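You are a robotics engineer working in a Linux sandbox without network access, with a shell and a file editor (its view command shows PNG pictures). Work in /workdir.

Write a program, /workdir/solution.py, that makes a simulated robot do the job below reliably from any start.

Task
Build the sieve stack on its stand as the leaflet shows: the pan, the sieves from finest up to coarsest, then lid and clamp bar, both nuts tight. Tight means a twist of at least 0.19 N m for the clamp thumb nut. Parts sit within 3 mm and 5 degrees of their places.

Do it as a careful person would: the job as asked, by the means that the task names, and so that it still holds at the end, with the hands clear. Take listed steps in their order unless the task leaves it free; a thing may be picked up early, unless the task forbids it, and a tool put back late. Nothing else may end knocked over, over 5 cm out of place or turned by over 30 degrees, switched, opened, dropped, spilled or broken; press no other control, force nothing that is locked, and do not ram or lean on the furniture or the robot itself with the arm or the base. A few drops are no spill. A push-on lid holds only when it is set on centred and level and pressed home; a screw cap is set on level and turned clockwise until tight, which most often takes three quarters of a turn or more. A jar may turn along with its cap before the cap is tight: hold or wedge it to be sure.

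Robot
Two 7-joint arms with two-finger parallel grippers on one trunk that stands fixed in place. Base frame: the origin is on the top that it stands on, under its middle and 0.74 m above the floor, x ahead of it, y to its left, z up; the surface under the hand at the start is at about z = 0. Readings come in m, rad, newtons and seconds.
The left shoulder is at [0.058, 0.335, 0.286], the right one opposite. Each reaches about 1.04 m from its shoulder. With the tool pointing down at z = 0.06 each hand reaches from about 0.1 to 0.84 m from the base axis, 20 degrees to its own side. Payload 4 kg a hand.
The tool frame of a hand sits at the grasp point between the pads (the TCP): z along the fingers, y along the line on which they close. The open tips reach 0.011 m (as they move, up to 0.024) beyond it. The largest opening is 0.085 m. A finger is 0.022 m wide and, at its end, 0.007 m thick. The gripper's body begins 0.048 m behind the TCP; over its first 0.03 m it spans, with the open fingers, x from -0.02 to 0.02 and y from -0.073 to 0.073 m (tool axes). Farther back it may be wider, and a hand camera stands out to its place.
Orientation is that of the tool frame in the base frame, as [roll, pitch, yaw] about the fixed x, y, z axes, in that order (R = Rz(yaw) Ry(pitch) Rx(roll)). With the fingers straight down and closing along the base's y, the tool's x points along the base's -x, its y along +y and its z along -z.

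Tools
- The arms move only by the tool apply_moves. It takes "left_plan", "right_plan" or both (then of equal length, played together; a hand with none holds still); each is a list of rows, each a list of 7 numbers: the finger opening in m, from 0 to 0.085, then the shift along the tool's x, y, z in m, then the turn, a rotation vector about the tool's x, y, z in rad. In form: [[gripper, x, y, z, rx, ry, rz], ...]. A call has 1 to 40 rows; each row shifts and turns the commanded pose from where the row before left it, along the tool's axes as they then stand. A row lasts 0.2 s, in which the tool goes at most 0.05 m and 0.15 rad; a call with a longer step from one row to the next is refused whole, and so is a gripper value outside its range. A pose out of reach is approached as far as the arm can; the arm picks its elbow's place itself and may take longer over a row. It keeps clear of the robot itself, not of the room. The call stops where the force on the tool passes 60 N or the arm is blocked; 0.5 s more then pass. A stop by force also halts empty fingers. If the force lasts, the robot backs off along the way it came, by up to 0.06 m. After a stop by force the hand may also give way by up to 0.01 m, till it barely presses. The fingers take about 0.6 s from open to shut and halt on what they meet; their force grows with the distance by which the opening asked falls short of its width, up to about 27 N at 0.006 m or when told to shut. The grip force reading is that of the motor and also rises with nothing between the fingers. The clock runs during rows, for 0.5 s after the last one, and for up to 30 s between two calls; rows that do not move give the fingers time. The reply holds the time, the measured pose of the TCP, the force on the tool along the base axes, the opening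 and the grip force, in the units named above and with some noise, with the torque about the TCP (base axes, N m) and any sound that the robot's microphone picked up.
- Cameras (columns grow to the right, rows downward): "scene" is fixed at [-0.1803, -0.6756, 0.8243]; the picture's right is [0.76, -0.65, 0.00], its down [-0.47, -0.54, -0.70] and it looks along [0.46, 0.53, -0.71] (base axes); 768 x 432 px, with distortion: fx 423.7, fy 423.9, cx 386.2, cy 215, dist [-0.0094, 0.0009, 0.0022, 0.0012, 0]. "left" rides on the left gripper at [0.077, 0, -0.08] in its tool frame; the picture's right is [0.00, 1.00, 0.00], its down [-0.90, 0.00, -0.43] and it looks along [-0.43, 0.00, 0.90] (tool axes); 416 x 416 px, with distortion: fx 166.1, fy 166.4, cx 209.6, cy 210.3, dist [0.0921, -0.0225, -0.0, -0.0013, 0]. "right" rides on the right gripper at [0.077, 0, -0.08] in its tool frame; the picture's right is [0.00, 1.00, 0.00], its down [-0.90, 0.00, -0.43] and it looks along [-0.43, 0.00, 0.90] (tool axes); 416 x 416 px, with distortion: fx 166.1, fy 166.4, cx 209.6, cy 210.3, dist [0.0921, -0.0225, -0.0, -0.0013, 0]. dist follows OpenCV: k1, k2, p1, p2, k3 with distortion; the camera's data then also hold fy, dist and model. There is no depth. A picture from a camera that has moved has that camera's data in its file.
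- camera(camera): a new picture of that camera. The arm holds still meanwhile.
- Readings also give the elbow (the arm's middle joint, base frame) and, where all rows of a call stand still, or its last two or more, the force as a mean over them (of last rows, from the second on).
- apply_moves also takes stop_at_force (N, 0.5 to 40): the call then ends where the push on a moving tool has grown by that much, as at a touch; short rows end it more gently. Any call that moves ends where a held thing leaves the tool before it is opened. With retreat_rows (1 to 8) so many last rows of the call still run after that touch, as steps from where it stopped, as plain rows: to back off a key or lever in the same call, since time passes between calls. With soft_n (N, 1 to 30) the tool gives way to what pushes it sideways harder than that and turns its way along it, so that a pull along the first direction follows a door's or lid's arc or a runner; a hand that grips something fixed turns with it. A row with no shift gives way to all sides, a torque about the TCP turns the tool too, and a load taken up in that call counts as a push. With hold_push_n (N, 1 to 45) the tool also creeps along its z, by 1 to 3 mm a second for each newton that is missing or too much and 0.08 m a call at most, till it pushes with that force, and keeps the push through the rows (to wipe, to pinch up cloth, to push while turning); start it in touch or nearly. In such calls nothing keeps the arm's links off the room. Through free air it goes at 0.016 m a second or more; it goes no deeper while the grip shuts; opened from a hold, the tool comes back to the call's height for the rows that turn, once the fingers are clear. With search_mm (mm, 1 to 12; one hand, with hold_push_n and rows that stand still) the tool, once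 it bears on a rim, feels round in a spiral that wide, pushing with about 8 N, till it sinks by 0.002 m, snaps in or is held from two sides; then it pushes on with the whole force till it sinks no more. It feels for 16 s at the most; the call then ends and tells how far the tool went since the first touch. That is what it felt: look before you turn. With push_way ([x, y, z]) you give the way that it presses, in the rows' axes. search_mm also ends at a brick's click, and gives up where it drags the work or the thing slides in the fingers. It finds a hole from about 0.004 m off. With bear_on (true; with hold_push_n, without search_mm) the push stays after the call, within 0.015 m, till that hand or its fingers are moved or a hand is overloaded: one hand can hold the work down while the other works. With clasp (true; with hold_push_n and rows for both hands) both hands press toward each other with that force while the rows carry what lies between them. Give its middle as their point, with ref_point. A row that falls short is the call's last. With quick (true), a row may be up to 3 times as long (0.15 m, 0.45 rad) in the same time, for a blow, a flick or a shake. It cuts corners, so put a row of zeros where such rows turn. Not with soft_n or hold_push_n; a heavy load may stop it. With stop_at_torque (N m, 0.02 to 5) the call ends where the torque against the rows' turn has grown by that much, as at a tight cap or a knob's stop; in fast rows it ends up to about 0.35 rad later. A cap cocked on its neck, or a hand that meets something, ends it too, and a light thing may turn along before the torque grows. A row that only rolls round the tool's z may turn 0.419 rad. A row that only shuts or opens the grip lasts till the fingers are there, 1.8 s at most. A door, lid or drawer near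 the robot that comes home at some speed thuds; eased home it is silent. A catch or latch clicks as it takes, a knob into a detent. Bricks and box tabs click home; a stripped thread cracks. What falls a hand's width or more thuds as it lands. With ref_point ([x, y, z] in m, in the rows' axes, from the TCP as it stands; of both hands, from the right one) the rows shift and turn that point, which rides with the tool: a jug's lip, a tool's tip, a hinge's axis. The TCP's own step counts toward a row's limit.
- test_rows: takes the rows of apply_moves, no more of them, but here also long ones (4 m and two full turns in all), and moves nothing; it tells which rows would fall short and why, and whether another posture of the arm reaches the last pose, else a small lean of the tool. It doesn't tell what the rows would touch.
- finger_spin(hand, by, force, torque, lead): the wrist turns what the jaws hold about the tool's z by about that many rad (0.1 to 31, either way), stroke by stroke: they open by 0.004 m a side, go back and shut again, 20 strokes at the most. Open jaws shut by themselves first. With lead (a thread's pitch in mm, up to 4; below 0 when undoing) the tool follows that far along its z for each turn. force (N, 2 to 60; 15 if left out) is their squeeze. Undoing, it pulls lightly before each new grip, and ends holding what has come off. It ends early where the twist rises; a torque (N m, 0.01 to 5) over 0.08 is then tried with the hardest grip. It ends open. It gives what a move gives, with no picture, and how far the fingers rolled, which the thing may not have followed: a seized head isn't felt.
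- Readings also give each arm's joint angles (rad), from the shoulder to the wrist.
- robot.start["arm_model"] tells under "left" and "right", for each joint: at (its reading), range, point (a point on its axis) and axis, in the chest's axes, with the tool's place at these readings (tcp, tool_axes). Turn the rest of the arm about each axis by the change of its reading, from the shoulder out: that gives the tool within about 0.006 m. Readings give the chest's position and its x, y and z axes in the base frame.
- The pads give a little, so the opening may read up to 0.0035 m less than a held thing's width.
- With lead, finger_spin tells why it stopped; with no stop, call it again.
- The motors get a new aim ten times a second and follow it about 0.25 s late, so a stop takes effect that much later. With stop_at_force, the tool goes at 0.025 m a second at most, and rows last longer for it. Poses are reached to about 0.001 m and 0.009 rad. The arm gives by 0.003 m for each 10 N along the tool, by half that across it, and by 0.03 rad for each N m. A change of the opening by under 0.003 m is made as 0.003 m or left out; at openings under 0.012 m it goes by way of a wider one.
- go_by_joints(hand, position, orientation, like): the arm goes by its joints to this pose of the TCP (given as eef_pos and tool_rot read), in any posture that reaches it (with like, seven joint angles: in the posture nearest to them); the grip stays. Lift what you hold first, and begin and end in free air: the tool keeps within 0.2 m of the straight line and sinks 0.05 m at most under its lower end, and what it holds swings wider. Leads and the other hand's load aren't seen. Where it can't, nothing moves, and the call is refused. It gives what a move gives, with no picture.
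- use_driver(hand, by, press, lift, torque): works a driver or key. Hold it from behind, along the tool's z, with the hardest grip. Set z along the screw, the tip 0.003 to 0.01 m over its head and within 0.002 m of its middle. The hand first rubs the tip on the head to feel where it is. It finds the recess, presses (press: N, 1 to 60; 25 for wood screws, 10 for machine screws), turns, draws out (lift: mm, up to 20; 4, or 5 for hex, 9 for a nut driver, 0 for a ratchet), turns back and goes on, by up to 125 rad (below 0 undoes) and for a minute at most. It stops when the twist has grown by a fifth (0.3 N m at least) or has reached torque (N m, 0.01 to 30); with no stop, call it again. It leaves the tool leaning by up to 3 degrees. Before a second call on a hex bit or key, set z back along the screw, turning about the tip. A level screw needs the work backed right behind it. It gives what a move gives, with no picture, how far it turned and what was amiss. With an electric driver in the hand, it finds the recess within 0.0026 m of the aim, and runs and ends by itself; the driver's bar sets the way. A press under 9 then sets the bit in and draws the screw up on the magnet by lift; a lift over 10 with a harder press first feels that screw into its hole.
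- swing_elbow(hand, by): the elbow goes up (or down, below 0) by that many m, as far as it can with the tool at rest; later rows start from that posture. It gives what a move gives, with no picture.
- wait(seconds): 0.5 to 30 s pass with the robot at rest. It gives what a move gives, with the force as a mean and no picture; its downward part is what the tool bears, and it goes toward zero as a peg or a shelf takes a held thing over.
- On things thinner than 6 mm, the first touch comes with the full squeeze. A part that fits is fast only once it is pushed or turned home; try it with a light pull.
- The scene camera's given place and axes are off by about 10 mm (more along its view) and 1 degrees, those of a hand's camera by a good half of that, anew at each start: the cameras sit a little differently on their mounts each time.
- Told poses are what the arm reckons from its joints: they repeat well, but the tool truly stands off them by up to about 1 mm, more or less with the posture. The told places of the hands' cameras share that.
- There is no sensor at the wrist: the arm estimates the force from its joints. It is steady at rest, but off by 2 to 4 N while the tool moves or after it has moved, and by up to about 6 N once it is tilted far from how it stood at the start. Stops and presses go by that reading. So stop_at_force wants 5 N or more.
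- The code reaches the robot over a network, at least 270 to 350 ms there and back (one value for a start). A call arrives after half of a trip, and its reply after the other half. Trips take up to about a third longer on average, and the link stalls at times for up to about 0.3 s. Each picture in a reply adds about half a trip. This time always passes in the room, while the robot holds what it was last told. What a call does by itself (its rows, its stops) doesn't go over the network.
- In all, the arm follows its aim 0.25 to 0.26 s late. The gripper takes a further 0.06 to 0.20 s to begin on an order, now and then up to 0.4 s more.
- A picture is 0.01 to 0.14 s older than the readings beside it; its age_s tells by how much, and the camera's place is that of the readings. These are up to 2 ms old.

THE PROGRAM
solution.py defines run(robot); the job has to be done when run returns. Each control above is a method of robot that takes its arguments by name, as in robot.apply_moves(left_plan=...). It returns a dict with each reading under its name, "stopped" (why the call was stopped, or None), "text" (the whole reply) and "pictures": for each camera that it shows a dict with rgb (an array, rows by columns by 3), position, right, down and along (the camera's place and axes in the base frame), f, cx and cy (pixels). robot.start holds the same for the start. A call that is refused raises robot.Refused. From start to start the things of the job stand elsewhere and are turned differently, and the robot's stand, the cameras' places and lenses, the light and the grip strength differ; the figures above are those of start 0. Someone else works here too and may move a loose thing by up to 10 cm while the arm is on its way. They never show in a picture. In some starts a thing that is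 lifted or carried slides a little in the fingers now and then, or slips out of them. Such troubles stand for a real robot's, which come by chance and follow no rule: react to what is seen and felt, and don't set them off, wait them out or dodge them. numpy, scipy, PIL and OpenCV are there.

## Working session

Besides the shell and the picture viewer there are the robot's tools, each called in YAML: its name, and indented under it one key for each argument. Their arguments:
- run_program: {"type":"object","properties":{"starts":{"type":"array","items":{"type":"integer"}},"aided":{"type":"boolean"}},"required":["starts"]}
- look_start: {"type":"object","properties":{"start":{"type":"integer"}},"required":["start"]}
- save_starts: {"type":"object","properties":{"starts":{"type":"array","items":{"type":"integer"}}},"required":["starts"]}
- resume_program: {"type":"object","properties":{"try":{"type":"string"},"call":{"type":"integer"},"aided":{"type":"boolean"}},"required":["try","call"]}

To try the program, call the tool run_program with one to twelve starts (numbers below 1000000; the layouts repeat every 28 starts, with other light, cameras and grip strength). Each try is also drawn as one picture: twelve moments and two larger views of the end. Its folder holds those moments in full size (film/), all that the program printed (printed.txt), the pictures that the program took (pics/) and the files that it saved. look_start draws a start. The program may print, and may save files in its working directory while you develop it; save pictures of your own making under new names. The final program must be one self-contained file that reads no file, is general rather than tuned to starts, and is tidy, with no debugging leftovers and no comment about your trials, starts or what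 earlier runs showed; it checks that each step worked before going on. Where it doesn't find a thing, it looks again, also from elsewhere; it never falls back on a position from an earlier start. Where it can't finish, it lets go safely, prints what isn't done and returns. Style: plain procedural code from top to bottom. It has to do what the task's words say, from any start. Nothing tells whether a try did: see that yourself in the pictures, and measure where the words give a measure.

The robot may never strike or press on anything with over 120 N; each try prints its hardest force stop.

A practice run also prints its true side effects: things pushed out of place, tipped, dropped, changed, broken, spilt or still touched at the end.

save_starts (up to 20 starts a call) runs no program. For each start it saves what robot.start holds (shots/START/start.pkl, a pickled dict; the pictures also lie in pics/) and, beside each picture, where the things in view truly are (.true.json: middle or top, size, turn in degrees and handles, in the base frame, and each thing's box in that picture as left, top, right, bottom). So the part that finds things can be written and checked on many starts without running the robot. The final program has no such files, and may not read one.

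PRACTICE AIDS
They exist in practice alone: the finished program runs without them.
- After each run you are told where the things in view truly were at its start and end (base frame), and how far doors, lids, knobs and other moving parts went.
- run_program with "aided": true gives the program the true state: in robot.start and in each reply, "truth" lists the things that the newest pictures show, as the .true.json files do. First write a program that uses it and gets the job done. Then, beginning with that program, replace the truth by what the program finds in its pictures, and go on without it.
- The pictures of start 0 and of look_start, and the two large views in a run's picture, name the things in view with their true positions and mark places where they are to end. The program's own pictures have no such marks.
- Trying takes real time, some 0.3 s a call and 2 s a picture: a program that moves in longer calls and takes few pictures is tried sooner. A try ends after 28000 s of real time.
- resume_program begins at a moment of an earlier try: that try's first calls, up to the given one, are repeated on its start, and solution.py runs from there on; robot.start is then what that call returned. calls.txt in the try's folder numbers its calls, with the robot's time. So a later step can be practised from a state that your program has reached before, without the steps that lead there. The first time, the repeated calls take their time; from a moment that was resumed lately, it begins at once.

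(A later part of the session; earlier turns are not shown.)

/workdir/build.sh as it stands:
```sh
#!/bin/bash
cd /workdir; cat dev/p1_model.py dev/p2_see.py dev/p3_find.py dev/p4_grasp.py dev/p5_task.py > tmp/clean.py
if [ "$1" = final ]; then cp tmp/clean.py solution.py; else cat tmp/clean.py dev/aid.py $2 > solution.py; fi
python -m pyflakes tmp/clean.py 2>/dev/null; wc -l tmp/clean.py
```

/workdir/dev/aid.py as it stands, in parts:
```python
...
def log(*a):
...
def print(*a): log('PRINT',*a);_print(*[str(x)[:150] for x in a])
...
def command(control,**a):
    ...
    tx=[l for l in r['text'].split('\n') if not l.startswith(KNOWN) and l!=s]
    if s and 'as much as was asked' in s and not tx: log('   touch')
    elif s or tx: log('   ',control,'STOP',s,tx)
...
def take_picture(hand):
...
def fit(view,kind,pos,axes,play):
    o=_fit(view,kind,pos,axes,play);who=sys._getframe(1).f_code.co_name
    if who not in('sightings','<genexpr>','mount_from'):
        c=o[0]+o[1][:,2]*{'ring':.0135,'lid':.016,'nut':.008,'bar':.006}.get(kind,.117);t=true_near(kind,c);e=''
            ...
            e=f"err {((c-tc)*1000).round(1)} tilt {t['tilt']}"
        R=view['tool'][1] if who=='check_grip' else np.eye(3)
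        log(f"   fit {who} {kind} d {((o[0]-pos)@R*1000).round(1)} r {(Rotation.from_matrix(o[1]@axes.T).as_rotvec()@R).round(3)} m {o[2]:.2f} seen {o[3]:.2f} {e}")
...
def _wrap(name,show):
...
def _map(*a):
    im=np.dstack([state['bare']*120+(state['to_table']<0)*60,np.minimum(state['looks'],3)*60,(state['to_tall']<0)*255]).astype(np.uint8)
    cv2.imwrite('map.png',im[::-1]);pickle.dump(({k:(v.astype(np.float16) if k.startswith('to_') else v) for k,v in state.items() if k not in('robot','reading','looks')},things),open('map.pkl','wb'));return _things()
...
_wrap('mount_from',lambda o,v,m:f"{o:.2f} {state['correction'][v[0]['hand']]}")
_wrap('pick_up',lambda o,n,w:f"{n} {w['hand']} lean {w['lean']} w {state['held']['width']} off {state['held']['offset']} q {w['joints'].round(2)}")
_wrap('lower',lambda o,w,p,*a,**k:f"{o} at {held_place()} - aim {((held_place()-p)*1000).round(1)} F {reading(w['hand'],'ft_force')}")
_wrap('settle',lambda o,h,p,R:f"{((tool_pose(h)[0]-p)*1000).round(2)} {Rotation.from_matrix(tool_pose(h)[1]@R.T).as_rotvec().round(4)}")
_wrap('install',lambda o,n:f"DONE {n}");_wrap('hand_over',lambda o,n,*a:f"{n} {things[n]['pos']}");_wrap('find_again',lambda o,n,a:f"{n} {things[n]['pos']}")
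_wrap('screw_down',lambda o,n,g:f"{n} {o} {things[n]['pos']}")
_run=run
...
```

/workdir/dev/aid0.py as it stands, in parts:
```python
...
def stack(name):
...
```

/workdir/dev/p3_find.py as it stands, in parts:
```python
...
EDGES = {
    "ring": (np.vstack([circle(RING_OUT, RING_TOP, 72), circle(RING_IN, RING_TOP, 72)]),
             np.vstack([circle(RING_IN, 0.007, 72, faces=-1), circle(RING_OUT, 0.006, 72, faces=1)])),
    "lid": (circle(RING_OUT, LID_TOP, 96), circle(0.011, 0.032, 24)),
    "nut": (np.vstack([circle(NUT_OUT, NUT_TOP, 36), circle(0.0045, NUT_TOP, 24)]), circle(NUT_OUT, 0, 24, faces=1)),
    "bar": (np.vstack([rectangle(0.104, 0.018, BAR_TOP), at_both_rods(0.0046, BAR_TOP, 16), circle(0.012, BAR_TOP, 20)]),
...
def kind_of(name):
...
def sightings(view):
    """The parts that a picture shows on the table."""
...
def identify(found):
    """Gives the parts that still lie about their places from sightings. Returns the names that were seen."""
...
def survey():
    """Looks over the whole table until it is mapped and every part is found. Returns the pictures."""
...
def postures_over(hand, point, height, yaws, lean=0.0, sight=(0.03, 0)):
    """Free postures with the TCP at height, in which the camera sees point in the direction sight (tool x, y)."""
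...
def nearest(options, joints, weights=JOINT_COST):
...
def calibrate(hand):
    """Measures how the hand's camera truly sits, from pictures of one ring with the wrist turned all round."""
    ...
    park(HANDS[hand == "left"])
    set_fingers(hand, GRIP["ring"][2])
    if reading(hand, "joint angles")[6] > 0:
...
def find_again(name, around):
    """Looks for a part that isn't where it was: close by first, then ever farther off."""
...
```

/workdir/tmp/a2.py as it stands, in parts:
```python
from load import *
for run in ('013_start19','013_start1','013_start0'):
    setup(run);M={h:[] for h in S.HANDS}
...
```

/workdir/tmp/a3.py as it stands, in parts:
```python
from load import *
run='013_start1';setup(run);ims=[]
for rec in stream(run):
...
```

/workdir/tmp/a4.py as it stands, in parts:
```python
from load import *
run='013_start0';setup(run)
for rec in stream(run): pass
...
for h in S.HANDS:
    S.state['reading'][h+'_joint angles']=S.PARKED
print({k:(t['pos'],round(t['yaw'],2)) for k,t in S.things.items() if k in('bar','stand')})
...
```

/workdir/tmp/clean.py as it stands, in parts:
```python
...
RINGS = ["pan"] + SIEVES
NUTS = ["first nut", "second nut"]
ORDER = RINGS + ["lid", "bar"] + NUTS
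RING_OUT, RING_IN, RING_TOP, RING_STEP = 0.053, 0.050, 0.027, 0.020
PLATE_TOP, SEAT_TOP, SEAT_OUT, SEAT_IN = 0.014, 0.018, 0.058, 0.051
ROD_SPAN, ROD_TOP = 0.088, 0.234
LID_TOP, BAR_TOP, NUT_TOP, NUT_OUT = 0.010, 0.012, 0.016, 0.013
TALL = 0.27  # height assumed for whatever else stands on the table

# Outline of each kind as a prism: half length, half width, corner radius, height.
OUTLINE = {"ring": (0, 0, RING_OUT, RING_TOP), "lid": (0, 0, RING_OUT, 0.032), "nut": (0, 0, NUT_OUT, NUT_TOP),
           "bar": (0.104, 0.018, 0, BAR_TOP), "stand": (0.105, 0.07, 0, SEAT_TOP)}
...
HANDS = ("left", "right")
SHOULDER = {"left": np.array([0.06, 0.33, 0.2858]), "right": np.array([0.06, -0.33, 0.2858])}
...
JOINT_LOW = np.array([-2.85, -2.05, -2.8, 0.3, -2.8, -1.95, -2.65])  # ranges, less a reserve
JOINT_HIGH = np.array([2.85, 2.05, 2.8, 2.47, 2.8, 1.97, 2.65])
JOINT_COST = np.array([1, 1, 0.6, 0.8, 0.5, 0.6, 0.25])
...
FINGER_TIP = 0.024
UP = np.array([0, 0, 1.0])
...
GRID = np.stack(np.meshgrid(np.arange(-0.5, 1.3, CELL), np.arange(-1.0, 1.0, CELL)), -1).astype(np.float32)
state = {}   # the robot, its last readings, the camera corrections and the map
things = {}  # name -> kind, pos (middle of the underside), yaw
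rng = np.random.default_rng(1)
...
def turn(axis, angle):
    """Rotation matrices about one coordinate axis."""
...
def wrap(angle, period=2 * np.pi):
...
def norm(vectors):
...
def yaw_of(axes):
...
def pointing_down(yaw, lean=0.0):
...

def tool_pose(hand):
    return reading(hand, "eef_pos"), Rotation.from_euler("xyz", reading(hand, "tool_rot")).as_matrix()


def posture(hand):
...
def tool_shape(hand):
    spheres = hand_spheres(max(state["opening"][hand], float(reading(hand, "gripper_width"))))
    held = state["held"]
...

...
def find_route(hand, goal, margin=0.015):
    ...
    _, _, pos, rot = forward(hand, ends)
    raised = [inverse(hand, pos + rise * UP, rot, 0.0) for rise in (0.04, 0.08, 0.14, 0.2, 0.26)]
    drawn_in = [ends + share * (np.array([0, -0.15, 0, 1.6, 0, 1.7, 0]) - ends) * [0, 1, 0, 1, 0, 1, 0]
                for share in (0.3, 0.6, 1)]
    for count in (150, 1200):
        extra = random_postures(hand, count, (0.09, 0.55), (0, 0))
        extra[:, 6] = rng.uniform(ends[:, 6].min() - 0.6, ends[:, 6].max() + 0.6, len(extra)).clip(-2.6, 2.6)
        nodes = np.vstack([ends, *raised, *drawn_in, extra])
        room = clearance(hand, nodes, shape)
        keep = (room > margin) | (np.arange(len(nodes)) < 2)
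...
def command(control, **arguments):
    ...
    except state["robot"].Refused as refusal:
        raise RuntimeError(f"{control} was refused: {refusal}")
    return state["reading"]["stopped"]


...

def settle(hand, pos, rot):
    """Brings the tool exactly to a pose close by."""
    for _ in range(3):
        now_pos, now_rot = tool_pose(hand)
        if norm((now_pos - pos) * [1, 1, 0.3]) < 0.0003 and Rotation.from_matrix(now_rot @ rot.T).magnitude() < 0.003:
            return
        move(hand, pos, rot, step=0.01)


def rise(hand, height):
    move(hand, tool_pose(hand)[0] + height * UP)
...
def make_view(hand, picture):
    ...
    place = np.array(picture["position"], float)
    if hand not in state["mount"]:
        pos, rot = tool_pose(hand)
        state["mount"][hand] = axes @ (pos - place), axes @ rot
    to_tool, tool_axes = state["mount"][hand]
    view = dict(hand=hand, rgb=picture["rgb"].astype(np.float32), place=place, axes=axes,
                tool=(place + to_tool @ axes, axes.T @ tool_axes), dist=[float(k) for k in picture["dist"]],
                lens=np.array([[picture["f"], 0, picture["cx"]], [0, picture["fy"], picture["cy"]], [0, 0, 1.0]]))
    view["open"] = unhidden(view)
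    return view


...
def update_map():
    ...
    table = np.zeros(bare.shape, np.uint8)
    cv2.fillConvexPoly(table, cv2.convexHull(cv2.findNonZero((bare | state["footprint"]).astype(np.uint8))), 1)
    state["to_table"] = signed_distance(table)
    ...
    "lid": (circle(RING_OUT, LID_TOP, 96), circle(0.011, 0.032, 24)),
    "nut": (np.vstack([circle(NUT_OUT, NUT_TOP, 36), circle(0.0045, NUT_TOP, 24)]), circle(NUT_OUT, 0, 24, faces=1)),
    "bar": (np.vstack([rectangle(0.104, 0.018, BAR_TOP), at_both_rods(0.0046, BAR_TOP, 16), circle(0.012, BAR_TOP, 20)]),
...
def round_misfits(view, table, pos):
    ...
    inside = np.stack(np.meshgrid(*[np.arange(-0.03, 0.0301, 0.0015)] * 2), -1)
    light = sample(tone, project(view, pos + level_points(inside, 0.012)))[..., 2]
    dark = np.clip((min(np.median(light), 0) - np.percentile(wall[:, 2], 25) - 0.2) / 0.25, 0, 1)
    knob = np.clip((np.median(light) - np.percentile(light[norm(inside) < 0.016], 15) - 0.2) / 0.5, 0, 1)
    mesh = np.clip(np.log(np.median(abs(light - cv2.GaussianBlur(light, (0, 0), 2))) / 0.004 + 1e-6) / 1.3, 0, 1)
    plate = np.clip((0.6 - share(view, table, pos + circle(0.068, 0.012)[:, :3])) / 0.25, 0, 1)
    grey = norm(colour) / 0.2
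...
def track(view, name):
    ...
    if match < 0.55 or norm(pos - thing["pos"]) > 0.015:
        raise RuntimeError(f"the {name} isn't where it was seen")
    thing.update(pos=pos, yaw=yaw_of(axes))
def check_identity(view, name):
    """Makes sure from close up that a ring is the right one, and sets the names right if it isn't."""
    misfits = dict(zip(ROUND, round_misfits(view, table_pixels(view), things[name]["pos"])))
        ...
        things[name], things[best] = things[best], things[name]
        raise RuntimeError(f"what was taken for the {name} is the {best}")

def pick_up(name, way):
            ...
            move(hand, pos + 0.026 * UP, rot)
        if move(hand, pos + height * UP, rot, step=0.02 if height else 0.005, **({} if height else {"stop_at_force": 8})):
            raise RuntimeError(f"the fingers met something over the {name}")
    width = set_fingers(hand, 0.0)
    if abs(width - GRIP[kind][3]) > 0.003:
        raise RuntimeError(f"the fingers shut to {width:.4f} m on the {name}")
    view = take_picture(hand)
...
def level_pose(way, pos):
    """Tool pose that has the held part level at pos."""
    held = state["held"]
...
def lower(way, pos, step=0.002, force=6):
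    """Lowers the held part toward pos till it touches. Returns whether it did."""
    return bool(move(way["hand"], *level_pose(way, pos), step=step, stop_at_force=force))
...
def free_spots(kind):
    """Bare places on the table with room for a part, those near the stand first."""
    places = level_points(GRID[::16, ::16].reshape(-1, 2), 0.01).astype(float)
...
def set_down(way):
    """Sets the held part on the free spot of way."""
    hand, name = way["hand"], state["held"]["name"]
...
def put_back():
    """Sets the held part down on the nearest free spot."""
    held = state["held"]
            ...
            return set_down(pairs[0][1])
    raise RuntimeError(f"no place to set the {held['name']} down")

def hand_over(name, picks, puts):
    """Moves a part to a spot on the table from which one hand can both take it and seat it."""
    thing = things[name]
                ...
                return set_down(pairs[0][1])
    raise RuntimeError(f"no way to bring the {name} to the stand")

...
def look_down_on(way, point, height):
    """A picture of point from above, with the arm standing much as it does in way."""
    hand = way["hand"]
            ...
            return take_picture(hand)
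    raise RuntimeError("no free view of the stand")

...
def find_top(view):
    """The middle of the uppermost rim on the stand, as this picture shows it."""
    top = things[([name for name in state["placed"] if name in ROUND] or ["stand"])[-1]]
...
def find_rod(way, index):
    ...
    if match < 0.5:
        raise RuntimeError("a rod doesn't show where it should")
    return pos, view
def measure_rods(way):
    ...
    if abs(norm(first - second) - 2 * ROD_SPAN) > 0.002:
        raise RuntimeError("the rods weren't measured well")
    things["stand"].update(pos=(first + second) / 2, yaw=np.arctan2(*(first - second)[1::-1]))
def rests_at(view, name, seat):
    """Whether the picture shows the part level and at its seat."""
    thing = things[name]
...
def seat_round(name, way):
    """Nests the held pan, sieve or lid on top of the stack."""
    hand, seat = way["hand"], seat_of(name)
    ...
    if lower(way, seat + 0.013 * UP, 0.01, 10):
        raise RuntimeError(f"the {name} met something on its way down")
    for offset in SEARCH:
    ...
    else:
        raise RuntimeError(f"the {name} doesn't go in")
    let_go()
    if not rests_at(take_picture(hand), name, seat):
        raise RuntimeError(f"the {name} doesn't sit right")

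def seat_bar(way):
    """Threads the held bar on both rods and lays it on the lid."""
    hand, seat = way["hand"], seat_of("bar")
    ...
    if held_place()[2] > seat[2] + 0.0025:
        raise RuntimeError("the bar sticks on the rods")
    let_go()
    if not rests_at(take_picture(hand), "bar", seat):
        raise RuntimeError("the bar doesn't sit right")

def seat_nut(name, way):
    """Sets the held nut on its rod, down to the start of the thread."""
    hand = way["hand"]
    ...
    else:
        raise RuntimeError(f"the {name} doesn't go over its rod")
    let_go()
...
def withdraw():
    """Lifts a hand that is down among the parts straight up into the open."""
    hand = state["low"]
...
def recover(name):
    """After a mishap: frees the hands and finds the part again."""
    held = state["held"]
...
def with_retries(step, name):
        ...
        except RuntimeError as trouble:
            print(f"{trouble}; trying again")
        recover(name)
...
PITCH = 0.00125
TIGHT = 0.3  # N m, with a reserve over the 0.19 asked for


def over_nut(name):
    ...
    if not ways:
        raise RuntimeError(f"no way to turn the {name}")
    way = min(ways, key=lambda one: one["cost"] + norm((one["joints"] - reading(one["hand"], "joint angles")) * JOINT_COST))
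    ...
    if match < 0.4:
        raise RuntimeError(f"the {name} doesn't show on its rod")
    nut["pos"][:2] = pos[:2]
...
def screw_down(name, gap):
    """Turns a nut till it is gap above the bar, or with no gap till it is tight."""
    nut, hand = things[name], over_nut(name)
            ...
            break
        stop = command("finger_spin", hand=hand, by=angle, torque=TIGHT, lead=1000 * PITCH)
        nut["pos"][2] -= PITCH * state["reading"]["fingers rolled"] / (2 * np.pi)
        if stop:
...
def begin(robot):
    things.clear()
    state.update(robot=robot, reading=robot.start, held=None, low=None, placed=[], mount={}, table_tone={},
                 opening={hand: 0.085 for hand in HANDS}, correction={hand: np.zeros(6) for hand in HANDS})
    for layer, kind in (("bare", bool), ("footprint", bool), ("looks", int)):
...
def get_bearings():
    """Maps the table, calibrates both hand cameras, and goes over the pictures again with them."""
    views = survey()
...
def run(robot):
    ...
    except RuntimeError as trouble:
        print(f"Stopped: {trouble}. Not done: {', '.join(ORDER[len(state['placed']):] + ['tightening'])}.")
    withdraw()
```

```bash
cd /workdir
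python - <<'E'
import re
def sub(path,a,b):
    s=open(path).read();assert s.count(a)==1,(path,a,s.count(a));open(path,'w').write(s.replace(a,b))
P1,P2,P3,P4,P5=[f'dev/{n}.py' for n in('p1_model','p2_see','p3_find','p4_grasp','p5_task')]
sub(P1,'''def tool_pose(hand):
    return reading(hand, "eef_pos"), Rotation.from_euler("xyz", reading(hand, "tool_rot")).as_matrix()
''','''def read_pose(hand):
    return reading(hand, "eef_pos"), Rotation.from_euler("xyz", reading(hand, "tool_rot")).as_matrix()


def tool_pose(hand):
    """Where the tool is: by the camera's place if it hasn't moved since a picture, else by the readings."""
    return state["pictured"].get(hand) or read_pose(hand)
''')
sub(P1,'''        raise RuntimeError(f"{control} was refused: {refusal}")
''','''        raise RuntimeError(f"{control} was refused: {refusal}")
    state["pictured"] = {}
''')
sub(P1,'''def settle(hand, pos, rot):
    """Brings the tool exactly to a pose close by."""
    for _ in range(3):
        now_pos, now_rot = tool_pose(hand)
        if norm((now_pos - pos) * [1, 1, 0.3]) < 0.0003 and Rotation.from_matrix(now_rot @ rot.T).magnitude() < 0.003:
            return
        move(hand, pos, rot, step=0.01)


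''','')
sub(P1,'''    raised = [inverse(hand, pos + rise * UP, rot, 0.0) for rise in (0.04, 0.08, 0.14, 0.2, 0.26)]
''','''    raised = [inverse(hand, pos + height * UP, rot, 0.0) for height in (0.04, 0.08, 0.14, 0.2, 0.26)]
''')
sub(P1,'''    for count in (150, 1200):
        extra = random_postures(hand, count, (0.09, 0.55), (0, 0))
        extra[:, 6] = rng.uniform(ends[:, 6].min() - 0.6, ends[:, 6].max() + 0.6, len(extra)).clip(-2.6, 2.6)
        nodes = np.vstack([ends, *raised, *drawn_in, extra])
''','''    for count, spread in ((150, 0), (1200, 0.12), (1200, 0.25), (1200, 0.06)):
        extra = random_postures(hand, count, (0.09, 0.55), (0, 0))
        extra[:, 6] = rng.uniform(ends[:, 6].min() - 0.6, ends[:, 6].max() + 0.6, len(extra)).clip(-2.6, 2.6)
        close_by = (ends + spread * rng.normal(size=(70 * (spread > 0), 2, 7))).reshape(-1, 7).clip(JOINT_LOW, JOINT_HIGH)
        nodes = np.vstack([ends, *raised, *drawn_in, close_by, extra])
''')
sub(P2,'''    if hand not in state["mount"]:
        pos, rot = tool_pose(hand)
        state["mount"][hand] = axes @ (pos - place), axes @ rot
    to_tool, tool_axes = state["mount"][hand]
''','''    pos, rot = read_pose(hand)
    state["mounts"][hand].append(np.r_[axes @ (pos - place), Rotation.from_matrix(axes @ rot).as_rotvec()])
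    mount = np.mean(state["mounts"][hand], 0)
    to_tool, tool_axes = state["mount"][hand] = mount[:3], Rotation.from_rotvec(mount[3:]).as_matrix()
''')
sub(P2,'''    view["open"] = unhidden(view)
''','''    view["open"] = unhidden(view)
    state["pictured"][hand] = view["tool"]
''')
sub(P3,'''    "nut": (np.vstack([circle(NUT_OUT, NUT_TOP, 36), circle(0.0045, NUT_TOP, 24)]), circle(NUT_OUT, 0, 24, faces=1)),''',
'''    "nut": (np.vstack([circle(NUT_OUT, 0.015, 36), circle(0.012, NUT_TOP, 24), circle(0.0047, NUT_TOP, 36)]),
            circle(NUT_OUT, 0.003, 24, faces=1)),''')
sub(P3,'''    light = sample(tone, project(view, pos + level_points(inside, 0.012)))[..., 2]
    dark = np.clip((min(np.median(light), 0) - np.percentile(wall[:, 2], 25) - 0.2) / 0.25, 0, 1)
    knob = np.clip((np.median(light) - np.percentile(light[norm(inside) < 0.016], 15) - 0.2) / 0.5, 0, 1)
    mesh = np.clip(np.log(np.median(abs(light - cv2.GaussianBlur(light, (0, 0), 2))) / 0.004 + 1e-6) / 1.3, 0, 1)
''','''    pixels = project(view, pos + level_points(inside, 0.012))
    light, clear = sample(tone, pixels)[..., 2], sample(view["open"], pixels) > 0.99
    if clear.mean() < 0.3:
        return np.ones(len(ROUND))
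    floor = np.median(light[clear])
    light[~clear] = floor
    grain = abs(light - cv2.GaussianBlur(light, (0, 0), 2))[clear]
    dark = np.clip((min(floor, 0) - np.percentile(wall[:, 2], 25) - 0.2) / 0.25, 0, 1)
    knob = np.clip((floor - np.percentile(light[norm(inside) < 0.016], 15) - 0.2) / 0.5, 0, 1)
    mesh = np.clip(np.log(np.median(grain) / 0.004 + 1e-6) / 1.3, 0, 1)
''')
sub(P5,'''placed=[], mount={}, table_tone={},
''','''placed=[], pictured={}, table_tone={},
                 mount={}, mounts={hand: [] for hand in HANDS},
''')
E
./build.sh dev; cd tmp; cat > a5.py <<'E'
from load import *
for run in ('013_start19','013_start1','013_start0'):
    setup(run);L=open(f'../runs/{run}/log.txt').read().split('\n')
    calls={int(l.split('#')[1].split()[0]) for l in L if 'fit track ring' in l}
    last=0
    for rec in stream(run):
        if rec[0] not in calls: continue
        first=rec[0]-last>5;last=rec[0]
        if not first: continue
        v=restore(rec);name=S.ORDER[len(S.state['placed'])]
        pos,_,m,seen=S.fit(v,'ring',S.things[name]['pos'],np.eye(3),S.level_play(.005))
        mf=S.round_misfits(v,S.table_pixels(v),pos);i=S.ROUND.index(name);o=np.argsort(mf)
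        print(run[4:],rec[0],name,f'{mf[i]:.2f}',[(S.ROUND[k],round(float(mf[k]),2)) for k in o[:3] if k!=i][:2])
E
python a5.py
```

```text
1350 tmp/clean.py
start19 92 pan 0.36 [('purple', 1.02), ('orange', 1.23)]
start19 118 purple 0.21 [('pan', 2.0), ('yellow', 2.0)]
start19 143 yellow 0.13 [('orange', 1.99), ('purple', 2.0)]
start19 170 blue 0.28 [('pan', 2.0), ('purple', 2.0)]
start19 196 orange 0.26 [('pan', 2.0), ('yellow', 2.0)]
start19 222 black 0.21 [('purple', 0.98), ('white', 1.21)]
start19 250 green 0.17 [('pan', 2.0), ('yellow', 2.0)]
start19 278 white 0.39 [('purple', 1.04), ('orange', 1.17)]
start19 306 red 0.04 [('pan', 2.0), ('yellow', 2.0)]
start1 83 pan 0.34 [('purple', 0.85), ('red', 1.33)]
start1 108 pan 0.57 [('purple', 0.98), ('white', 1.19)]
start1 118 pan 0.66 [('purple', 0.98), ('white', 1.09)]
start1 130 pan 0.67 [('purple', 1.0), ('white', 1.05)]
start1 167 pan 0.30 [('purple', 0.92), ('white', 1.3)]
start1 194 purple 0.12 [('pan', 2.0), ('yellow', 2.0)]
start1 219 yellow 0.03 [('orange', 1.41), ('purple', 2.0)]
start1 244 blue 0.05 [('pan', 2.0), ('purple', 2.0)]
start1 269 orange 0.28 [('yellow', 0.91), ('red', 1.55)]
start1 299 black 0.16 [('blue', 1.1), ('lid', 1.16)]
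start1 330 green 0.16 [('pan', 2.0), ('yellow', 2.0)]
start1 346 green 0.14 [('pan', 2.0), ('yellow', 2.0)]
start1 373 white 0.46 [('purple', 1.05), ('lid', 1.09)]
start1 399 red 0.00 [('pan', 2.0), ('yellow', 2.0)]
start0 98 pan 0.39 [('purple', 1.0), ('white', 1.07)]
start0 125 purple 0.08 [('pan', 2.0), ('yellow', 2.0)]
start0 134 purple 0.11 [('pan', 2.0), ('yellow', 2.0)]
start0 162 yellow 0.22 [('orange', 1.98), ('purple', 2.0)]
start0 217 blue 0.27 [('purple', 1.93), ('pan', 2.0)]
start0 242 orange 0.24 [('yellow', 1.67), ('purple', 2.0)]
start0 268 black 0.11 [('white', 1.11), ('lid', 1.11)]
start0 295 green 0.07 [('pan', 2.0), ('yellow', 2.0)]
start0 338 white 0.16 [('purple', 0.99), ('black', 1.16)]
start0 362 red 0.04 [('pan', 2.0), ('yellow', 2.0)]
```

```bash
cd /workdir && python - <<'E'
def sub(path,a,b,n=1):
    s=open(path).read();assert s.count(a)==n,(path,a,s.count(a));open(path,'w').write(s.replace(a,b))
P1,P2,P3,P4,P5=[f'dev/{n}.py' for n in('p1_model','p2_see','p3_find','p4_grasp','p5_task')]
sub(P3,'''    light[~clear] = floor
    grain = abs(light - cv2.GaussianBlur(light, (0, 0), 2))[clear]
''','''    light[~clear] = floor
    smooth, weight = (cv2.GaussianBlur(layer * clear, (0, 0), 2)[clear] for layer in (light, 1.0))
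    grain = abs(light[clear] - smooth / weight)
''')
sub(P3,'GRIP["ring"][2]','OPENING["ring"]')
sub(P1,'''ROD_SPAN, ROD_TOP = 0.088, 0.234
''','''ROD_SPAN, ROD_TOP, THREAD_TOP, THREAD_PITCH = 0.088, 0.234, 0.222, 0.00125
''')
sub(P1,'''TALL = 0.27  # height assumed for whatever else stands on the table
''','''TIGHT = 0.3  # N m, with a reserve over the 0.19 asked for
TALL = 0.27  # height assumed for whatever else stands on the table
''')
E
cat > dev/p4_grasp.py <<'E'


# ------------------------------------------------------------------ choosing a grasp

GRIP_HEIGHT = {"ring": 0.036, "lid": 0.0365, "bar": 0.025, "nut": 0.0275}  # of the TCP over the underside
OPENING = {"ring": 0.024, "lid": 0.044, "bar": 0.058, "nut": 0.046}
HELD_WIDTH = {"ring": 0.005, "lid": 0.022, "bar": 0.036, "nut": 0.026}
# Where a part's middle may lie from the fingers: toward the camera's side, and along the closing line.
HOLDS = {"ring": np.array([[0, 0.0515], [0, -0.0515]]), "bar": np.array([[0, 0], [0.045, 0], [-0.045, 0]]),
         "lid": np.zeros((1, 2)), "nut": np.zeros((1, 2))}
HOVER = 0.07
LEANS = np.array([0, 0.2, -0.2, 0.4, -0.4, 0.6, -0.6, 0.8, -0.8])
ALL_ROUND = np.arange(24) * np.pi / 12


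def grip_pose(kind, pos, yaw, hold, lean):
    """Tool pose that holds a part at pos."""
    rot = pointing_down(yaw, lean)
    height = GRIP_HEIGHT[kind] + FINGER_TIP * (np.cos(lean) - 1) + 0.011 * abs(np.sin(lean))
    aside = np.einsum("...ij,...j->...i", pointing_down(yaw)[..., :2], HOLDS[kind][hold])
    return pos + np.multiply.outer(height, UP) - aside - 0.017 * rot[..., 2] * [1, 1, 0], rot


def approaches(hand, name, pos, yaws, top, leave_out):
    """Ways for one hand to come straight down from a height to the part at pos, the best first."""
    kind = kind_of(name)
    choices = np.meshgrid(yaws, range(len(HOLDS[kind])), LEANS, [0, 0.3, -0.3, 0.6, -0.6])
    yaw, hold, lean, swivel = (choice.ravel() for choice in choices)
    tcp, rot = grip_pose(kind, pos, yaw, hold, lean)
    shape = hand_spheres(OPENING[kind])
    room = np.full(len(yaw), 0.03)
    for height in np.linspace(0, top, int(top / 0.035) + 1):
        joints = inverse(hand, tcp + height * UP, rot, swivel)
        joints[room < 0.003] = np.nan
        room = np.minimum(room, clearance(hand, joints, shape, leave_out, low=True))
    room[clearance(hand, joints, shape) < 0.017] = -1
    reserve = np.minimum(joints - JOINT_LOW, JOINT_HIGH - joints).min(1).clip(0, 0.35)
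    cost = 4 * abs(lean) + 1.5 * abs(swivel) - 60 * room - 2 * reserve + 0.1 * abs(joints[:, 6]) + 0.3 * abs(joints[:, 0])
    return [dict(hand=hand, yaw=yaw[i], hold=hold[i], lean=lean[i], joints=joints[i], cost=cost[i], top=top)
            for i in np.argsort(cost) if room[i] > 0.003]


def seat_of(name):
    """Where the middle of a part's underside belongs."""
    lid_top = PLATE_TOP + len(RINGS) * RING_STEP + LID_TOP
    if name in NUTS:
        return rod_places()[NUTS.index(name)] + (lid_top + BAR_TOP) * UP
    return things["stand"]["pos"] + (lid_top if name == "bar" else PLATE_TOP + ORDER.index(name) * RING_STEP) * UP


def placings(name):
    """Ways to bring a part down to its seat."""
    kind, seat = kind_of(name), seat_of(name)
    yaws = things["stand"]["yaw"] + {"ring": np.add.outer([0, np.pi], [0, 0.2, -0.2, 0.4, -0.4]).ravel(),
                                     "bar": np.array([0, np.pi])}.get(kind, ALL_ROUND)
    if kind == "nut":
        seat = seat + (ROD_TOP - seat[2]) * UP
    leave_out = state["placed"] + [name] + ["rods"] * (kind == "nut")
    ways = [way for hand in HANDS for way in approaches(hand, name, seat, yaws, ROD_TOP + 0.03 - seat[2], leave_out)]
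    return sorted((way for way in ways if kind != "bar" or way["hold"] == 0), key=lambda way: way["cost"])


def pickings(name):
    thing = things[name]
    yaws = thing["yaw"] + np.array([0, np.pi]) if thing["kind"] == "bar" else ALL_ROUND
    return [way for hand in HANDS for way in approaches(hand, name, thing["pos"], yaws, HOVER, [name])]


def pair_up(picks, puts):
    """Picks and puts that go with the same grip, the best first."""
    best = {}
    for put in reversed(puts):
        best[put["hand"], put["hold"], put["lean"]] = put
    pairs = [(pick, best[grip]) for pick in picks if (grip := (pick["hand"], pick["hold"], pick["lean"])) in best]
    return sorted(pairs, key=lambda pair: pair[0]["cost"] + pair[1]["cost"]
                  + 0.5 * norm((pair[0]["joints"] - pair[1]["joints"]) * JOINT_COST))
E
cat > dev/p5_task.py <<'E'


# ------------------------------------------------------------------ taking a part

def track(view, name):
    """Corrects the place of a part from a close picture; raises if it isn't there."""
    thing = things[name]
    pos, axes, match, _ = fit(view, thing["kind"], thing["pos"], turn(2, thing["yaw"]),
                              level_play(0.005, 0.04 * (thing["kind"] == "bar")))
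    if match < 0.55 or norm(pos - thing["pos"]) > 0.015:
        raise RuntimeError(f"the {name} isn't where it was seen")
    thing.update(pos=pos, yaw=yaw_of(axes))


def check_identity(view, name):
    """Makes sure from close up that a ring is the right one, and sets the names right if it isn't."""
    misfits = dict(zip(ROUND, round_misfits(view, table_pixels(view), things[name]["pos"])))
    best = min(RINGS[len(state["placed"]):], key=misfits.get)
    if misfits[name] > misfits[best] + 0.3:
        things[name], things[best] = things[best], things[name]
        raise RuntimeError(f"what was taken for the {name} is the {best}")


def fit_in_hand(view, offset, axes):
    """Fits the held part's edges in the ways that it can slide. Returns its offset and axes in the tool frame."""
    kind, (pos, rot) = state["held"]["kind"], view["tool"]
    across = np.cross(rot[:, 1], UP)
    shifts = [0.003 * UP, (0.0007 if kind == "nut" else 0.002) * across, 0.0004 * rot[:, 1]]
    turns = [0.06 * rot[:, 1], 0.015 * across, 0.008 * UP][:3 if kind == "bar" else 2]
    play = [[*shift, 0, 0, 0] for shift in shifts] + [[0, 0, 0, *spin] for spin in turns]
    part, axes, match, _ = fit(view, kind, pos + rot @ offset, rot @ axes, play)
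    if match < 0.4:
        raise RuntimeError(f"the {state['held']['name']} doesn't show where it should in the fingers")
    return (part - pos) @ rot, rot.T @ axes


def check_grip(view):
    """Follows the held part if it has slid in the fingers."""
    held, (pos, rot) = state["held"], view["tool"]
    before, now = held["seen"], fit_in_hand(view, *held["seen"])
    old, new = (project(view, pos + (offset + EDGES[held["kind"]][0][:, :3] @ axes.T) @ rot.T) for offset, axes in (before, now))
    if np.percentile(norm(new - old), 75) > 1.2:
        change = now[1] @ before[1].T
        held.update(offset=now[0] + change @ (held["offset"] - before[0]), axes=change @ held["axes"], seen=now)


def take_hold(name, way):
    """Grips a part where it lies."""
    hand, thing = way["hand"], things[name]
    kind, yaw = thing["kind"], way["yaw"] - thing["yaw"]
    park(HANDS[hand == "left"])
    set_fingers(hand, OPENING[kind])
    travel(hand, way["joints"])
    state["low"] = hand
    for height in (0.028, 0):
        view = take_picture(hand)
        track(view, name)
        if kind == "ring" and height:
            check_identity(view, name)
        pos, rot = grip_pose(kind, thing["pos"], thing["yaw"] + yaw, way["hold"], way["lean"])
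        if not height:
            move(hand, pos + 0.026 * UP, rot)
        if move(hand, pos + height * UP, rot, step=0.02 if height else 0.005, **({} if height else {"stop_at_force": 8})):
            raise RuntimeError(f"the fingers met something over the {name}")
    width = set_fingers(hand, 0.0)
    if abs(width - HELD_WIDTH[kind]) > 0.003:
        raise RuntimeError(f"the fingers shut to {width:.4f} m on the {name}")
    view = take_picture(hand)
    track(view, name)
    pos, rot = view["tool"]
    offset, axes = (thing["pos"] - pos) @ rot, rot.T @ turn(2, thing["yaw"])
    state["held"] = dict(way, name=name, kind=kind, width=width, offset=offset, axes=axes, seen=(offset, axes))
    del things[name]
    state["held"]["seen"] = fit_in_hand(view, offset, axes)


def pick_up(name, way):
    take_hold(name, way)
    rise(way["hand"], HOVER)
    state["low"] = None


# ------------------------------------------------------------------ putting it down

def level_pose(way, pos):
    """Tool pose that has the held part level at pos."""
    held = state["held"]
    rot = pointing_down(way["yaw"], way["lean"])
    rot = Rotation.align_vectors([UP], [rot @ held["axes"][:, 2]])[0].as_matrix() @ rot
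    if held["kind"] == "bar":
        rot = turn(2, wrap(way["yaw"] - yaw_of(rot @ held["axes"]), np.pi)) @ rot
    return pos - rot @ held["offset"], rot


def held_place():
    pos, rot = tool_pose(state["held"]["hand"])
    return pos + rot @ state["held"]["offset"]


def line_up(way, pos):
    """Brings the held part exactly to pos close by, correcting by pictures."""
    hand = way["hand"]
    for last in (False, False, False, True):
        check_grip(take_picture(hand))
        tcp, rot = level_pose(way, pos)
        askew = Rotation.from_matrix(tool_pose(hand)[1] @ rot.T).magnitude()
        if last or (norm((held_place() - pos) * [1, 1, 0.3]) < 0.0004 and askew < 0.005):
            return
        move(hand, tcp, rot, step=0.01)


def lower(way, pos, step=0.002, force=6):
    """Lowers the held part toward pos till it touches. Returns whether it did."""
    return bool(move(way["hand"], *level_pose(way, pos), step=step, stop_at_force=force))


def let_go():
    held, pos = state["held"], held_place()
    things[held["name"]] = dict(kind=held["kind"], pos=pos, yaw=yaw_of(tool_pose(held["hand"])[1] @ held["axes"]))
    state["held"] = None
    set_fingers(held["hand"], OPENING[held["kind"]])


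def withdraw():
    """Lifts a hand that is down among the parts straight up into the open."""
    hand = state["low"]
    if hand:
        pos = tool_pose(hand)[0]
        at_stand = prism_distance(pos * [1, 1, 0], prisms(ORDER)[:1])[0] < 0.01
        rise(hand, max((0.3 if at_stand else 0.11) - pos[2], 0.01))
        state["low"] = None


def free_spots(kind):
    """Bare places on the table with room for a part, those near the stand first."""
    places = level_points(GRID[::16, ::16].reshape(-1, 2), 0.01).astype(float)
    room = np.minimum(prism_distance(places, prisms()).min(1),
                      np.minimum(map_value(state["to_tall"], places), -map_value(state["to_table"], places) - 0.03))
    places = places[room > sum(OUTLINE[kind][:3:2]) + 0.025] * [1, 1, 0]
    return places[np.argsort(norm(places - things["stand"]["pos"]))]


def resting_ways(hand, name, spot):
    return [dict(way, spot=spot) for way in approaches(hand, name, spot, ALL_ROUND, HOVER, [name])]


def set_down(way):
    """Sets the held part on the free spot of way."""
    hand, name = way["hand"], state["held"]["name"]
    travel(hand, way["joints"])
    state["low"] = hand
    check_grip(take_picture(hand))
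    move(hand, *level_pose(way, way["spot"] + 0.035 * UP))
    lower(way, way["spot"] - 0.008 * UP, 0.003)
    let_go()
    things[name]["pos"][2] = 0
    withdraw()


def put_back():
    """Sets the held part down on the nearest free spot."""
    held = state["held"]
    spots = free_spots(held["kind"])
    for spot in spots[np.argsort(norm(spots - held_place()))][:40]:
        pairs = pair_up([held], resting_ways(held["hand"], held["name"], spot))
        if pairs:
            return set_down(pairs[0][1])
    raise RuntimeError(f"no place to set the {held['name']} down")


def hand_over(name, picks, puts):
    """Moves a part to a spot on the table from which one hand can both take it and seat it."""
    thing = things[name]
    for spot in free_spots(thing["kind"])[:60]:
        pairs = pair_up(picks, [way for hand in {pick["hand"] for pick in picks} for way in resting_ways(hand, name, spot)])
        if pairs:
            things[name] = dict(thing, pos=spot, yaw=pairs[0][1]["yaw"])
            onward = pair_up(pickings(name), puts)
            things[name] = thing
            if onward:
                pick_up(name, pairs[0][0])
                return set_down(pairs[0][1])
    raise RuntimeError(f"no way to bring the {name} to the stand")


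# ------------------------------------------------------------------ measuring the stand

def look_down_on(way, point, height):
    """A picture of point from above, with the arm standing much as it does in way."""
    hand = way["hand"]
    park(HANDS[hand == "left"])
    for yaws, lean in (([way["yaw"]], way["lean"]), (ALL_ROUND, way["lean"]), (ALL_ROUND, 0)):
        for sight in (0.03, -0.12):
            options = postures_over(hand, point, height, yaws, lean, (sight, 0))
            if len(options):
                travel(hand, nearest(options, way["joints"]))
                return take_picture(hand)
    raise RuntimeError("no free view of the stand")


def find_top(view):
    """The middle of the uppermost rim on the stand, as this picture shows it."""
    name = ([name for name in state["placed"] if name in ROUND] or ["stand"])[-1]
    top, stand = things[name], things["stand"]
    pos, axes, match, _ = fit(view, top["kind"], top["pos"], turn(2, top["yaw"]),
                              level_play(0.003, 0.03) if top is stand else level_play(0.001))
    if match > 0.55 and norm(pos - top["pos"]) < (0.012 if top is stand else 0.003):
        top.update(pos=pos, yaw=yaw_of(axes))
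        return pos
    steps = level_points(np.stack(np.meshgrid(*[np.arange(-4, 5) * 0.03] * 2), -1).reshape(-1, 2), 0)
    rims = [fit(view, "lid" if name == "lid" else "ring", top["pos"] + step, np.eye(3), level_play(0.012)) for step in steps]
    pos, axes, match, _ = max((fit(view, "stand", rim[0] * [1, 1, 0], turn(2, stand["yaw"] + yaw), level_play(0.003, 0.1))
                               for rim in sorted(rims, key=lambda rim: -rim[2])[:8] for yaw in np.arange(-3, 4) * 0.25),
                              key=lambda result: result[2])
    if match < 0.3:
        raise RuntimeError("the stand doesn't show where it should")
    for name in state["placed"]:
        things[name]["pos"][:2] = pos[:2]
    stand.update(pos=pos, yaw=yaw_of(axes))
    raise RuntimeError("the stand has been moved")


def find_rod(way, index):
    """The place of a rod, measured on its tip from straight above, and the picture."""
    rod = rod_places()[index]
    view = look_down_on(way, rod + ROD_TOP * UP, 0.285)
    pos, _, match, _ = fit(view, "rod", rod, np.eye(3), level_play(0.002))
    if match < 0.5:
        raise RuntimeError("a rod doesn't show where it should")
    return pos, view


def measure_rods(way):
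    first, second = (find_rod(way, index)[0] for index in (0, 1))
    if abs(norm(first - second) - 2 * ROD_SPAN) > 0.002:
        raise RuntimeError("the rods weren't measured well")
    things["stand"].update(pos=(first + second) / 2, yaw=np.arctan2(*(first - second)[1::-1]))


def rests_at(view, name, seat):
    """Whether the picture shows the part level and at its seat."""
    thing = things[name]
    play = level_play(0.0015, height=0.001) if name in NUTS else np.diag([0.002, 0.002, 0.002, 0.03, 0.03, 0.005])
    pos, axes, match, _ = fit(view, thing["kind"], seat, turn(2, thing["yaw"]), play)
    return match > 0.5 and norm((pos - seat) * [1, 1, 0.7]) < 0.003 and axes[2, 2] > np.cos(0.04)


# ------------------------------------------------------------------ building the stack

# Where to try next, in steps from the aim, when a part doesn't go in.
SEARCH = np.vstack([np.zeros(3), np.zeros(3), circle(1, 0, 6)[:, :3], circle(1.8, 0, 8)[:, :3]])


def centre_and_let_go(way):
    """Slides the held, nested part to the stand's axis within its play and leaves it there."""
    name = state["held"]["name"]
    seat = seat_of(name)
    line_up(way, np.r_[seat[:2], held_place()[2] + 0.0005])
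    let_go()
    things[name]["pos"] = seat
    if not rests_at(take_picture(way["hand"]), name, seat):
        raise RuntimeError(f"the {name} doesn't sit right")


def seat_round(name, way):
    """Nests the held pan, sieve or lid on top of the stack."""
    hand = way["hand"]
    view = look_down_on(way, seat_of(name), forward(hand, way["joints"])[2][2])
    rim = find_top(view)
    check_grip(view)
    seat = seat_of(name)
    aim = seat + (rim - seat) * [0.6, 0.6, 0]
    travel(hand, way["joints"])
    state["low"] = hand
    move(hand, *level_pose(way, aim + way["top"] * UP))
    if lower(way, aim + 0.013 * UP, 0.01, 10):
        raise RuntimeError(f"the {name} met something on its way down")
    for offset in SEARCH:
        line_up(way, aim + 0.0015 * offset + 0.013 * UP)
        lower(way, aim + 0.0015 * offset - 0.004 * UP)
        if held_place()[2] < seat[2] + 0.0025:
            return centre_and_let_go(way)
        rise(hand, 0.008)
    raise RuntimeError(f"the {name} doesn't go in")


def centre_lid(way):
    """Sees to it that the lid's knob stands midway between the rods, where the bar's hole will come."""
    for _ in range(4):
        measure_rods(way)
        seat = seat_of("lid")
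        if norm(find_top(look_down_on(way, seat + LID_TOP * UP, 0.285)) - seat) < 0.0007:
            return
        grip = min(placings("lid"), key=lambda one: 9 * (one["hand"] != way["hand"]) + one["cost"]
                   + abs(wrap(one["yaw"] - way["yaw"])))
        state["placed"].remove("lid")
        take_hold("lid", grip)
        centre_and_let_go(grip)
        state["placed"].append("lid")
        withdraw()


def seat_bar(way):
    """Threads the held bar on both rods and lays it on the lid."""
    hand, seat = way["hand"], seat_of("bar")
    aim = (seat + things["lid"]["pos"]) * [0.5, 0.5, 0]
    way = dict(way, yaw=way["yaw"] + wrap(things["stand"]["yaw"] - way["yaw"], np.pi))
    travel(hand, way["joints"])
    state["low"] = hand
    check_grip(take_picture(hand))
    move(hand, *level_pose(way, aim + (ROD_TOP + 0.005) * UP))
    for offset in SEARCH:
        line_up(way, aim + 0.0008 * offset + (ROD_TOP + 0.005) * UP)
        lower(way, aim + 0.0008 * offset + (ROD_TOP - 0.012) * UP)
        if held_place()[2] < ROD_TOP - 0.01:
            break
        move(hand, *level_pose(way, np.r_[held_place()[:2], ROD_TOP + 0.005]), step=0.005)
    else:
        raise RuntimeError("the bar doesn't go over the rods and the knob")
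    lower(way, np.r_[held_place()[:2], seat[2] - 0.004], force=9)
    if held_place()[2] > seat[2] + 0.0025:
        raise RuntimeError("the bar sticks on the rods")
    let_go()
    if not rests_at(take_picture(hand), "bar", seat):
        raise RuntimeError("the bar doesn't sit right")


def seat_nut(name, way):
    """Sets the held nut on its rod, down to the start of the thread."""
    hand = way["hand"]
    rod, view = find_rod(way, NUTS.index(name))
    check_grip(view)
    tip = rod + ROD_TOP * UP
    travel(hand, way["joints"])
    state["low"] = hand
    move(hand, *level_pose(way, tip + 0.006 * UP))
    for offset in SEARCH:
        line_up(way, tip + 0.001 * offset + 0.004 * UP)
        lower(way, tip + 0.001 * offset - 0.016 * UP)
        if abs(held_place()[2] - THREAD_TOP) < 0.003:
            break
        move(hand, *level_pose(way, np.r_[held_place()[:2], ROD_TOP + 0.004]), step=0.005)
    else:
        raise RuntimeError(f"the {name} doesn't go over its rod")
    let_go()
    things[name]["pos"] = rod + THREAD_TOP * UP
    if not rests_at(take_picture(hand), name, things[name]["pos"]):
        raise RuntimeError(f"the {name} doesn't sit on its rod")


def install(name):
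    """One go at bringing a part from where it lies to its seat."""
    for _ in range(2):
        picks, puts = pickings(name), placings(name)
        pairs = pair_up(picks, puts)
        if pairs:
            break
        hand_over(name, picks, puts)
    else:
        raise RuntimeError(f"no way to bring the {name} to the stand")
    pick, put = pairs[0]
    if name == "lid":
        measure_rods(put)
    if name == "bar":
        centre_lid(put)
    pick_up(name, pick)
    if name == "bar":
        seat_bar(put)
    elif name in NUTS:
        seat_nut(name, put)
    else:
        seat_round(name, put)
    state["placed"].append(name)
    withdraw()


def recover(name):
    """After a mishap: frees the hands and finds the part again."""
    held = state["held"]
    around = things[name]["pos"] if name in things else held_place() if held else things["stand"]["pos"]
    if held and reading(held["hand"], "gripper_width") > 0.4 * held["width"]:
        withdraw()
        return put_back()
    state["held"] = None
    if state["low"]:
        set_fingers(state["low"], OPENING[kind_of(name)])
    withdraw()
    find_again(name, around)


def stack_up():
    mishaps = 0
    while len(state["placed"]) < len(ORDER):
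        name = ORDER[len(state["placed"])]
        try:
            if mishaps:
                recover(name)
            install(name)
            mishaps = 0
        except RuntimeError as trouble:
            mishaps += 1
            if mishaps > 7:
                raise
            print(f"{trouble}; trying again")


# ------------------------------------------------------------------ clamping

def over_nut(name):
    """Brings an open hand upright over a nut that sits on its rod. Returns the hand."""
    nut = things[name]
    ways = [way for hand in HANDS for way in approaches(hand, name, nut["pos"], ALL_ROUND, 0.045, state["placed"] + ["rods"])
            if way["lean"] == 0 and abs(way["joints"][6]) < 0.6]
    if not ways:
        raise RuntimeError(f"no way to turn the {name}")
    way = min(ways, key=lambda one: one["cost"] + norm((one["joints"] - reading(one["hand"], "joint angles")) * JOINT_COST))
    hand = way["hand"]
    set_fingers(hand, OPENING["nut"])
    view = look_down_on(way, nut["pos"] + NUT_TOP * UP, 0.295)
    pos, _, match, _ = fit(view, "nut", nut["pos"], np.eye(3), level_play(0.002))
    if match < 0.4:
        raise RuntimeError(f"the {name} doesn't show on its rod")
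    nut["pos"] = pos
    travel(hand, way["joints"])
    state["low"] = hand
    return hand, pointing_down(way["yaw"])


def screw_down(name, gap):
    """Turns a nut till it is gap above the bar, or with no gap till it is tight."""
    nut, (hand, rot) = things[name], over_nut(name)
    bar_top = seat_of(name)[2]
    for _ in range(8):
        move(hand, nut["pos"] + (GRIP_HEIGHT["nut"] + 0.0015) * UP, rot, step=0.01, stop_at_force=8)
        view = take_picture(hand)
        fit(view, "nut", nut["pos"], np.eye(3), level_play(0.0003, height=0.003))
        move(hand, nut["pos"] + (GRIP_HEIGHT["nut"] + 0.0015) * UP, rot)
        angle = 12.0 if not gap else min(2 * np.pi * (nut["pos"][2] - bar_top - gap) / THREAD_PITCH, 12.0)
        if angle < 1:
            break
        stop = command("finger_spin", hand=hand, by=angle, torque=TIGHT, lead=1000 * THREAD_PITCH)
        nut["pos"][2] -= THREAD_PITCH * state["reading"]["fingers rolled"] / (2 * np.pi)
        if stop:
            break
    fit(take_picture(hand), "nut", nut["pos"], np.eye(3), level_play(0.0003, height=0.003))
    withdraw()
    return stop


def clamp():
    screw_down(NUTS[0], 0.0008)
    for name in (NUTS[1], NUTS[0], NUTS[1]):
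        screw_down(name, 0)


# ------------------------------------------------------------------ the job

def begin(robot):
    things.clear()
    state.update(robot=robot, reading=robot.start, held=None, low=None, placed=[], pictured={}, table_tone={},
                 mount={}, mounts={hand: [] for hand in HANDS},
                 opening={hand: 0.085 for hand in HANDS}, correction={hand: np.zeros(6) for hand in HANDS})
    for layer, kind in (("bare", bool), ("footprint", bool), ("looks", int)):
        state[layer] = np.zeros(GRID.shape[:2], kind)
    for hand in HANDS:
        centres, radii = arm_spheres(hand, posture(hand), hand_spheres(0.085))
        for centre, radius in zip([SHOULDER[hand], *centres], [0.06, *radii]):
            state["footprint"] |= norm(GRID - centre[:2].astype(np.float32)) < radius


def get_bearings():
    """Maps the table, calibrates both hand cameras, and goes over the pictures again with them."""
    views = survey()
    for hand in HANDS:
        calibrate(hand)
    state["bare"][:] = False
    for view in views:
        add_to_map(view)
    identify([one for view in views for one in sightings(view)])
    update_map()


def run(robot):
    begin(robot)
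    try:
        get_bearings()
        stack_up()
        clamp()
    except RuntimeError as trouble:
        print(f"Stopped: {trouble}. Not done: {', '.join(ORDER[len(state['placed']):] + ['tightening'])}.")
    withdraw()
E
python - <<'E'
def sub(path,a,b,n=1):
    s=open(path).read();assert s.count(a)==n,(path,a,s.count(a));open(path,'w').write(s.replace(a,b))
A='/workdir/dev/aid.py'
sub(A,"""_wrap('settle',lambda o,h,p,R:f"{((tool_pose(h)[0]-p)*1000).round(2)} {Rotation.from_matrix(tool_pose(h)[1]@R.T).as_rotvec().round(4)}")""",
"""_wrap('line_up',lambda o,w,p:f"{((held_place()-p)*1000).round(2)} {Rotation.from_matrix(tool_pose(w['hand'])[1]@level_pose(w,p)[1].T).as_rotvec().round(4)} F {reading(w['hand'],'ft_force')}")
_cg=check_grip
def check_grip(v):
    h=state['held'];a,b=h['offset'],h['axes'];_cg(v)
    if h['offset'] is not a: log('SLID',h['name'],((h['offset']-a)*1000).round(1),Rotation.from_matrix(h['axes']@b.T).as_rotvec().round(3))""")
sub(A,"who=='check_grip'","who=='fit_in_hand'")
sub(A,"if who not in('sightings','<genexpr>','mount_from'):","if who not in('sightings','<genexpr>','<listcomp>','mount_from'):")
sub(A,"    if s and 'as much","    if control=='finger_spin': log('   spin',a,{k:v for k,v in r.items() if not k.startswith(('left','right','chest','text','truth','pictures'))},reading(a['hand'],'eef_pos'),reading(a['hand'],'moment'))\n    if s and 'as much")
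sub(A,"_wrap('screw_down'","_wrap('measure_rods',lambda o,w:f\"{things['stand']}\");_wrap('centre_lid',lambda o,w:f\"{((things['lid']['pos']-seat_of('lid'))*1000).round(2)}\")\n_wrap('screw_down'")
sub(A,"{w['hand']} lean","{w['hand']} hold {w['hold']} lean")
E
./build.sh dev; cd tmp; cat > a6.py <<'E'
from load import *
run='013_start19';setup(run);ims=[]
for rec in stream(run):
    if rec[0] in (155,343):
        v=restore(rec);name=S.state['placed'][-1];t=S.things[name]
        T=[x for x in rec[4] if 'sieve' in x['name'] and abs(x['centre'][2]-t['pos'][2]-.0135)<.005 and S.norm(np.array(x['centre'][:2])-t['pos'][:2])<.01][0]
        tp=np.r_[T['centre'][:2],t['pos'][2]]
        for k in range(6): o=S.fit(v,'ring',t['pos'],np.eye(3),S.level_play([.004,.001][k%2]));print(o[0]-tp,o[2])
        ims.append(overlay(v,[('ring',tp,np.eye(3))],None,4,(120,40,300,220)))
cv2.imwrite('o.png',np.hstack(ims))
E
python a6.py; grep -n "rolled" -r ../runs/011_start19/*.txt | head -3 | cut -c1-400
```

```text
1414 tmp/clean.py
[-0.001   0.0037  0.    ] 0.8953762032068114
[0.0001 0.0002 0.    ] 0.9349352813855833
[-0.      0.0003  0.    ] 0.9348925038136182
[-0.      0.0002  0.    ] 0.9353296389084786
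[0.0019 0.0042 0.    ] 0.8842782331172346
[0.     0.0002 0.    ] 0.9351498076867006
[0.0004 0.0011 0.    ] 0.7101751205701672
[0.0004 0.0011 0.    ] 0.7103318718354827
[0.0004 0.0011 0.    ] 0.7100824110626406
[0.0004 0.0012 0.    ] 0.7098499895242569
[0.0004 0.0011 0.    ] 0.7104122747350472
[0.0004 0.0011 0.    ] 0.7101789049396557
../runs/011_start19/printed.txt:45:    finger_spin STOP None ['fingers rolled: 16.232', 'strokes: 6'] t 491.1
../runs/011_start19/printed.txt:48:    finger_spin STOP None ['fingers rolled: 12.566', 'strokes: 5'] t 552.8
../runs/011_start19/printed.txt:51:    finger_spin STOP None ['fingers rolled: 12.566', 'strokes: 5'] t 614.6
```

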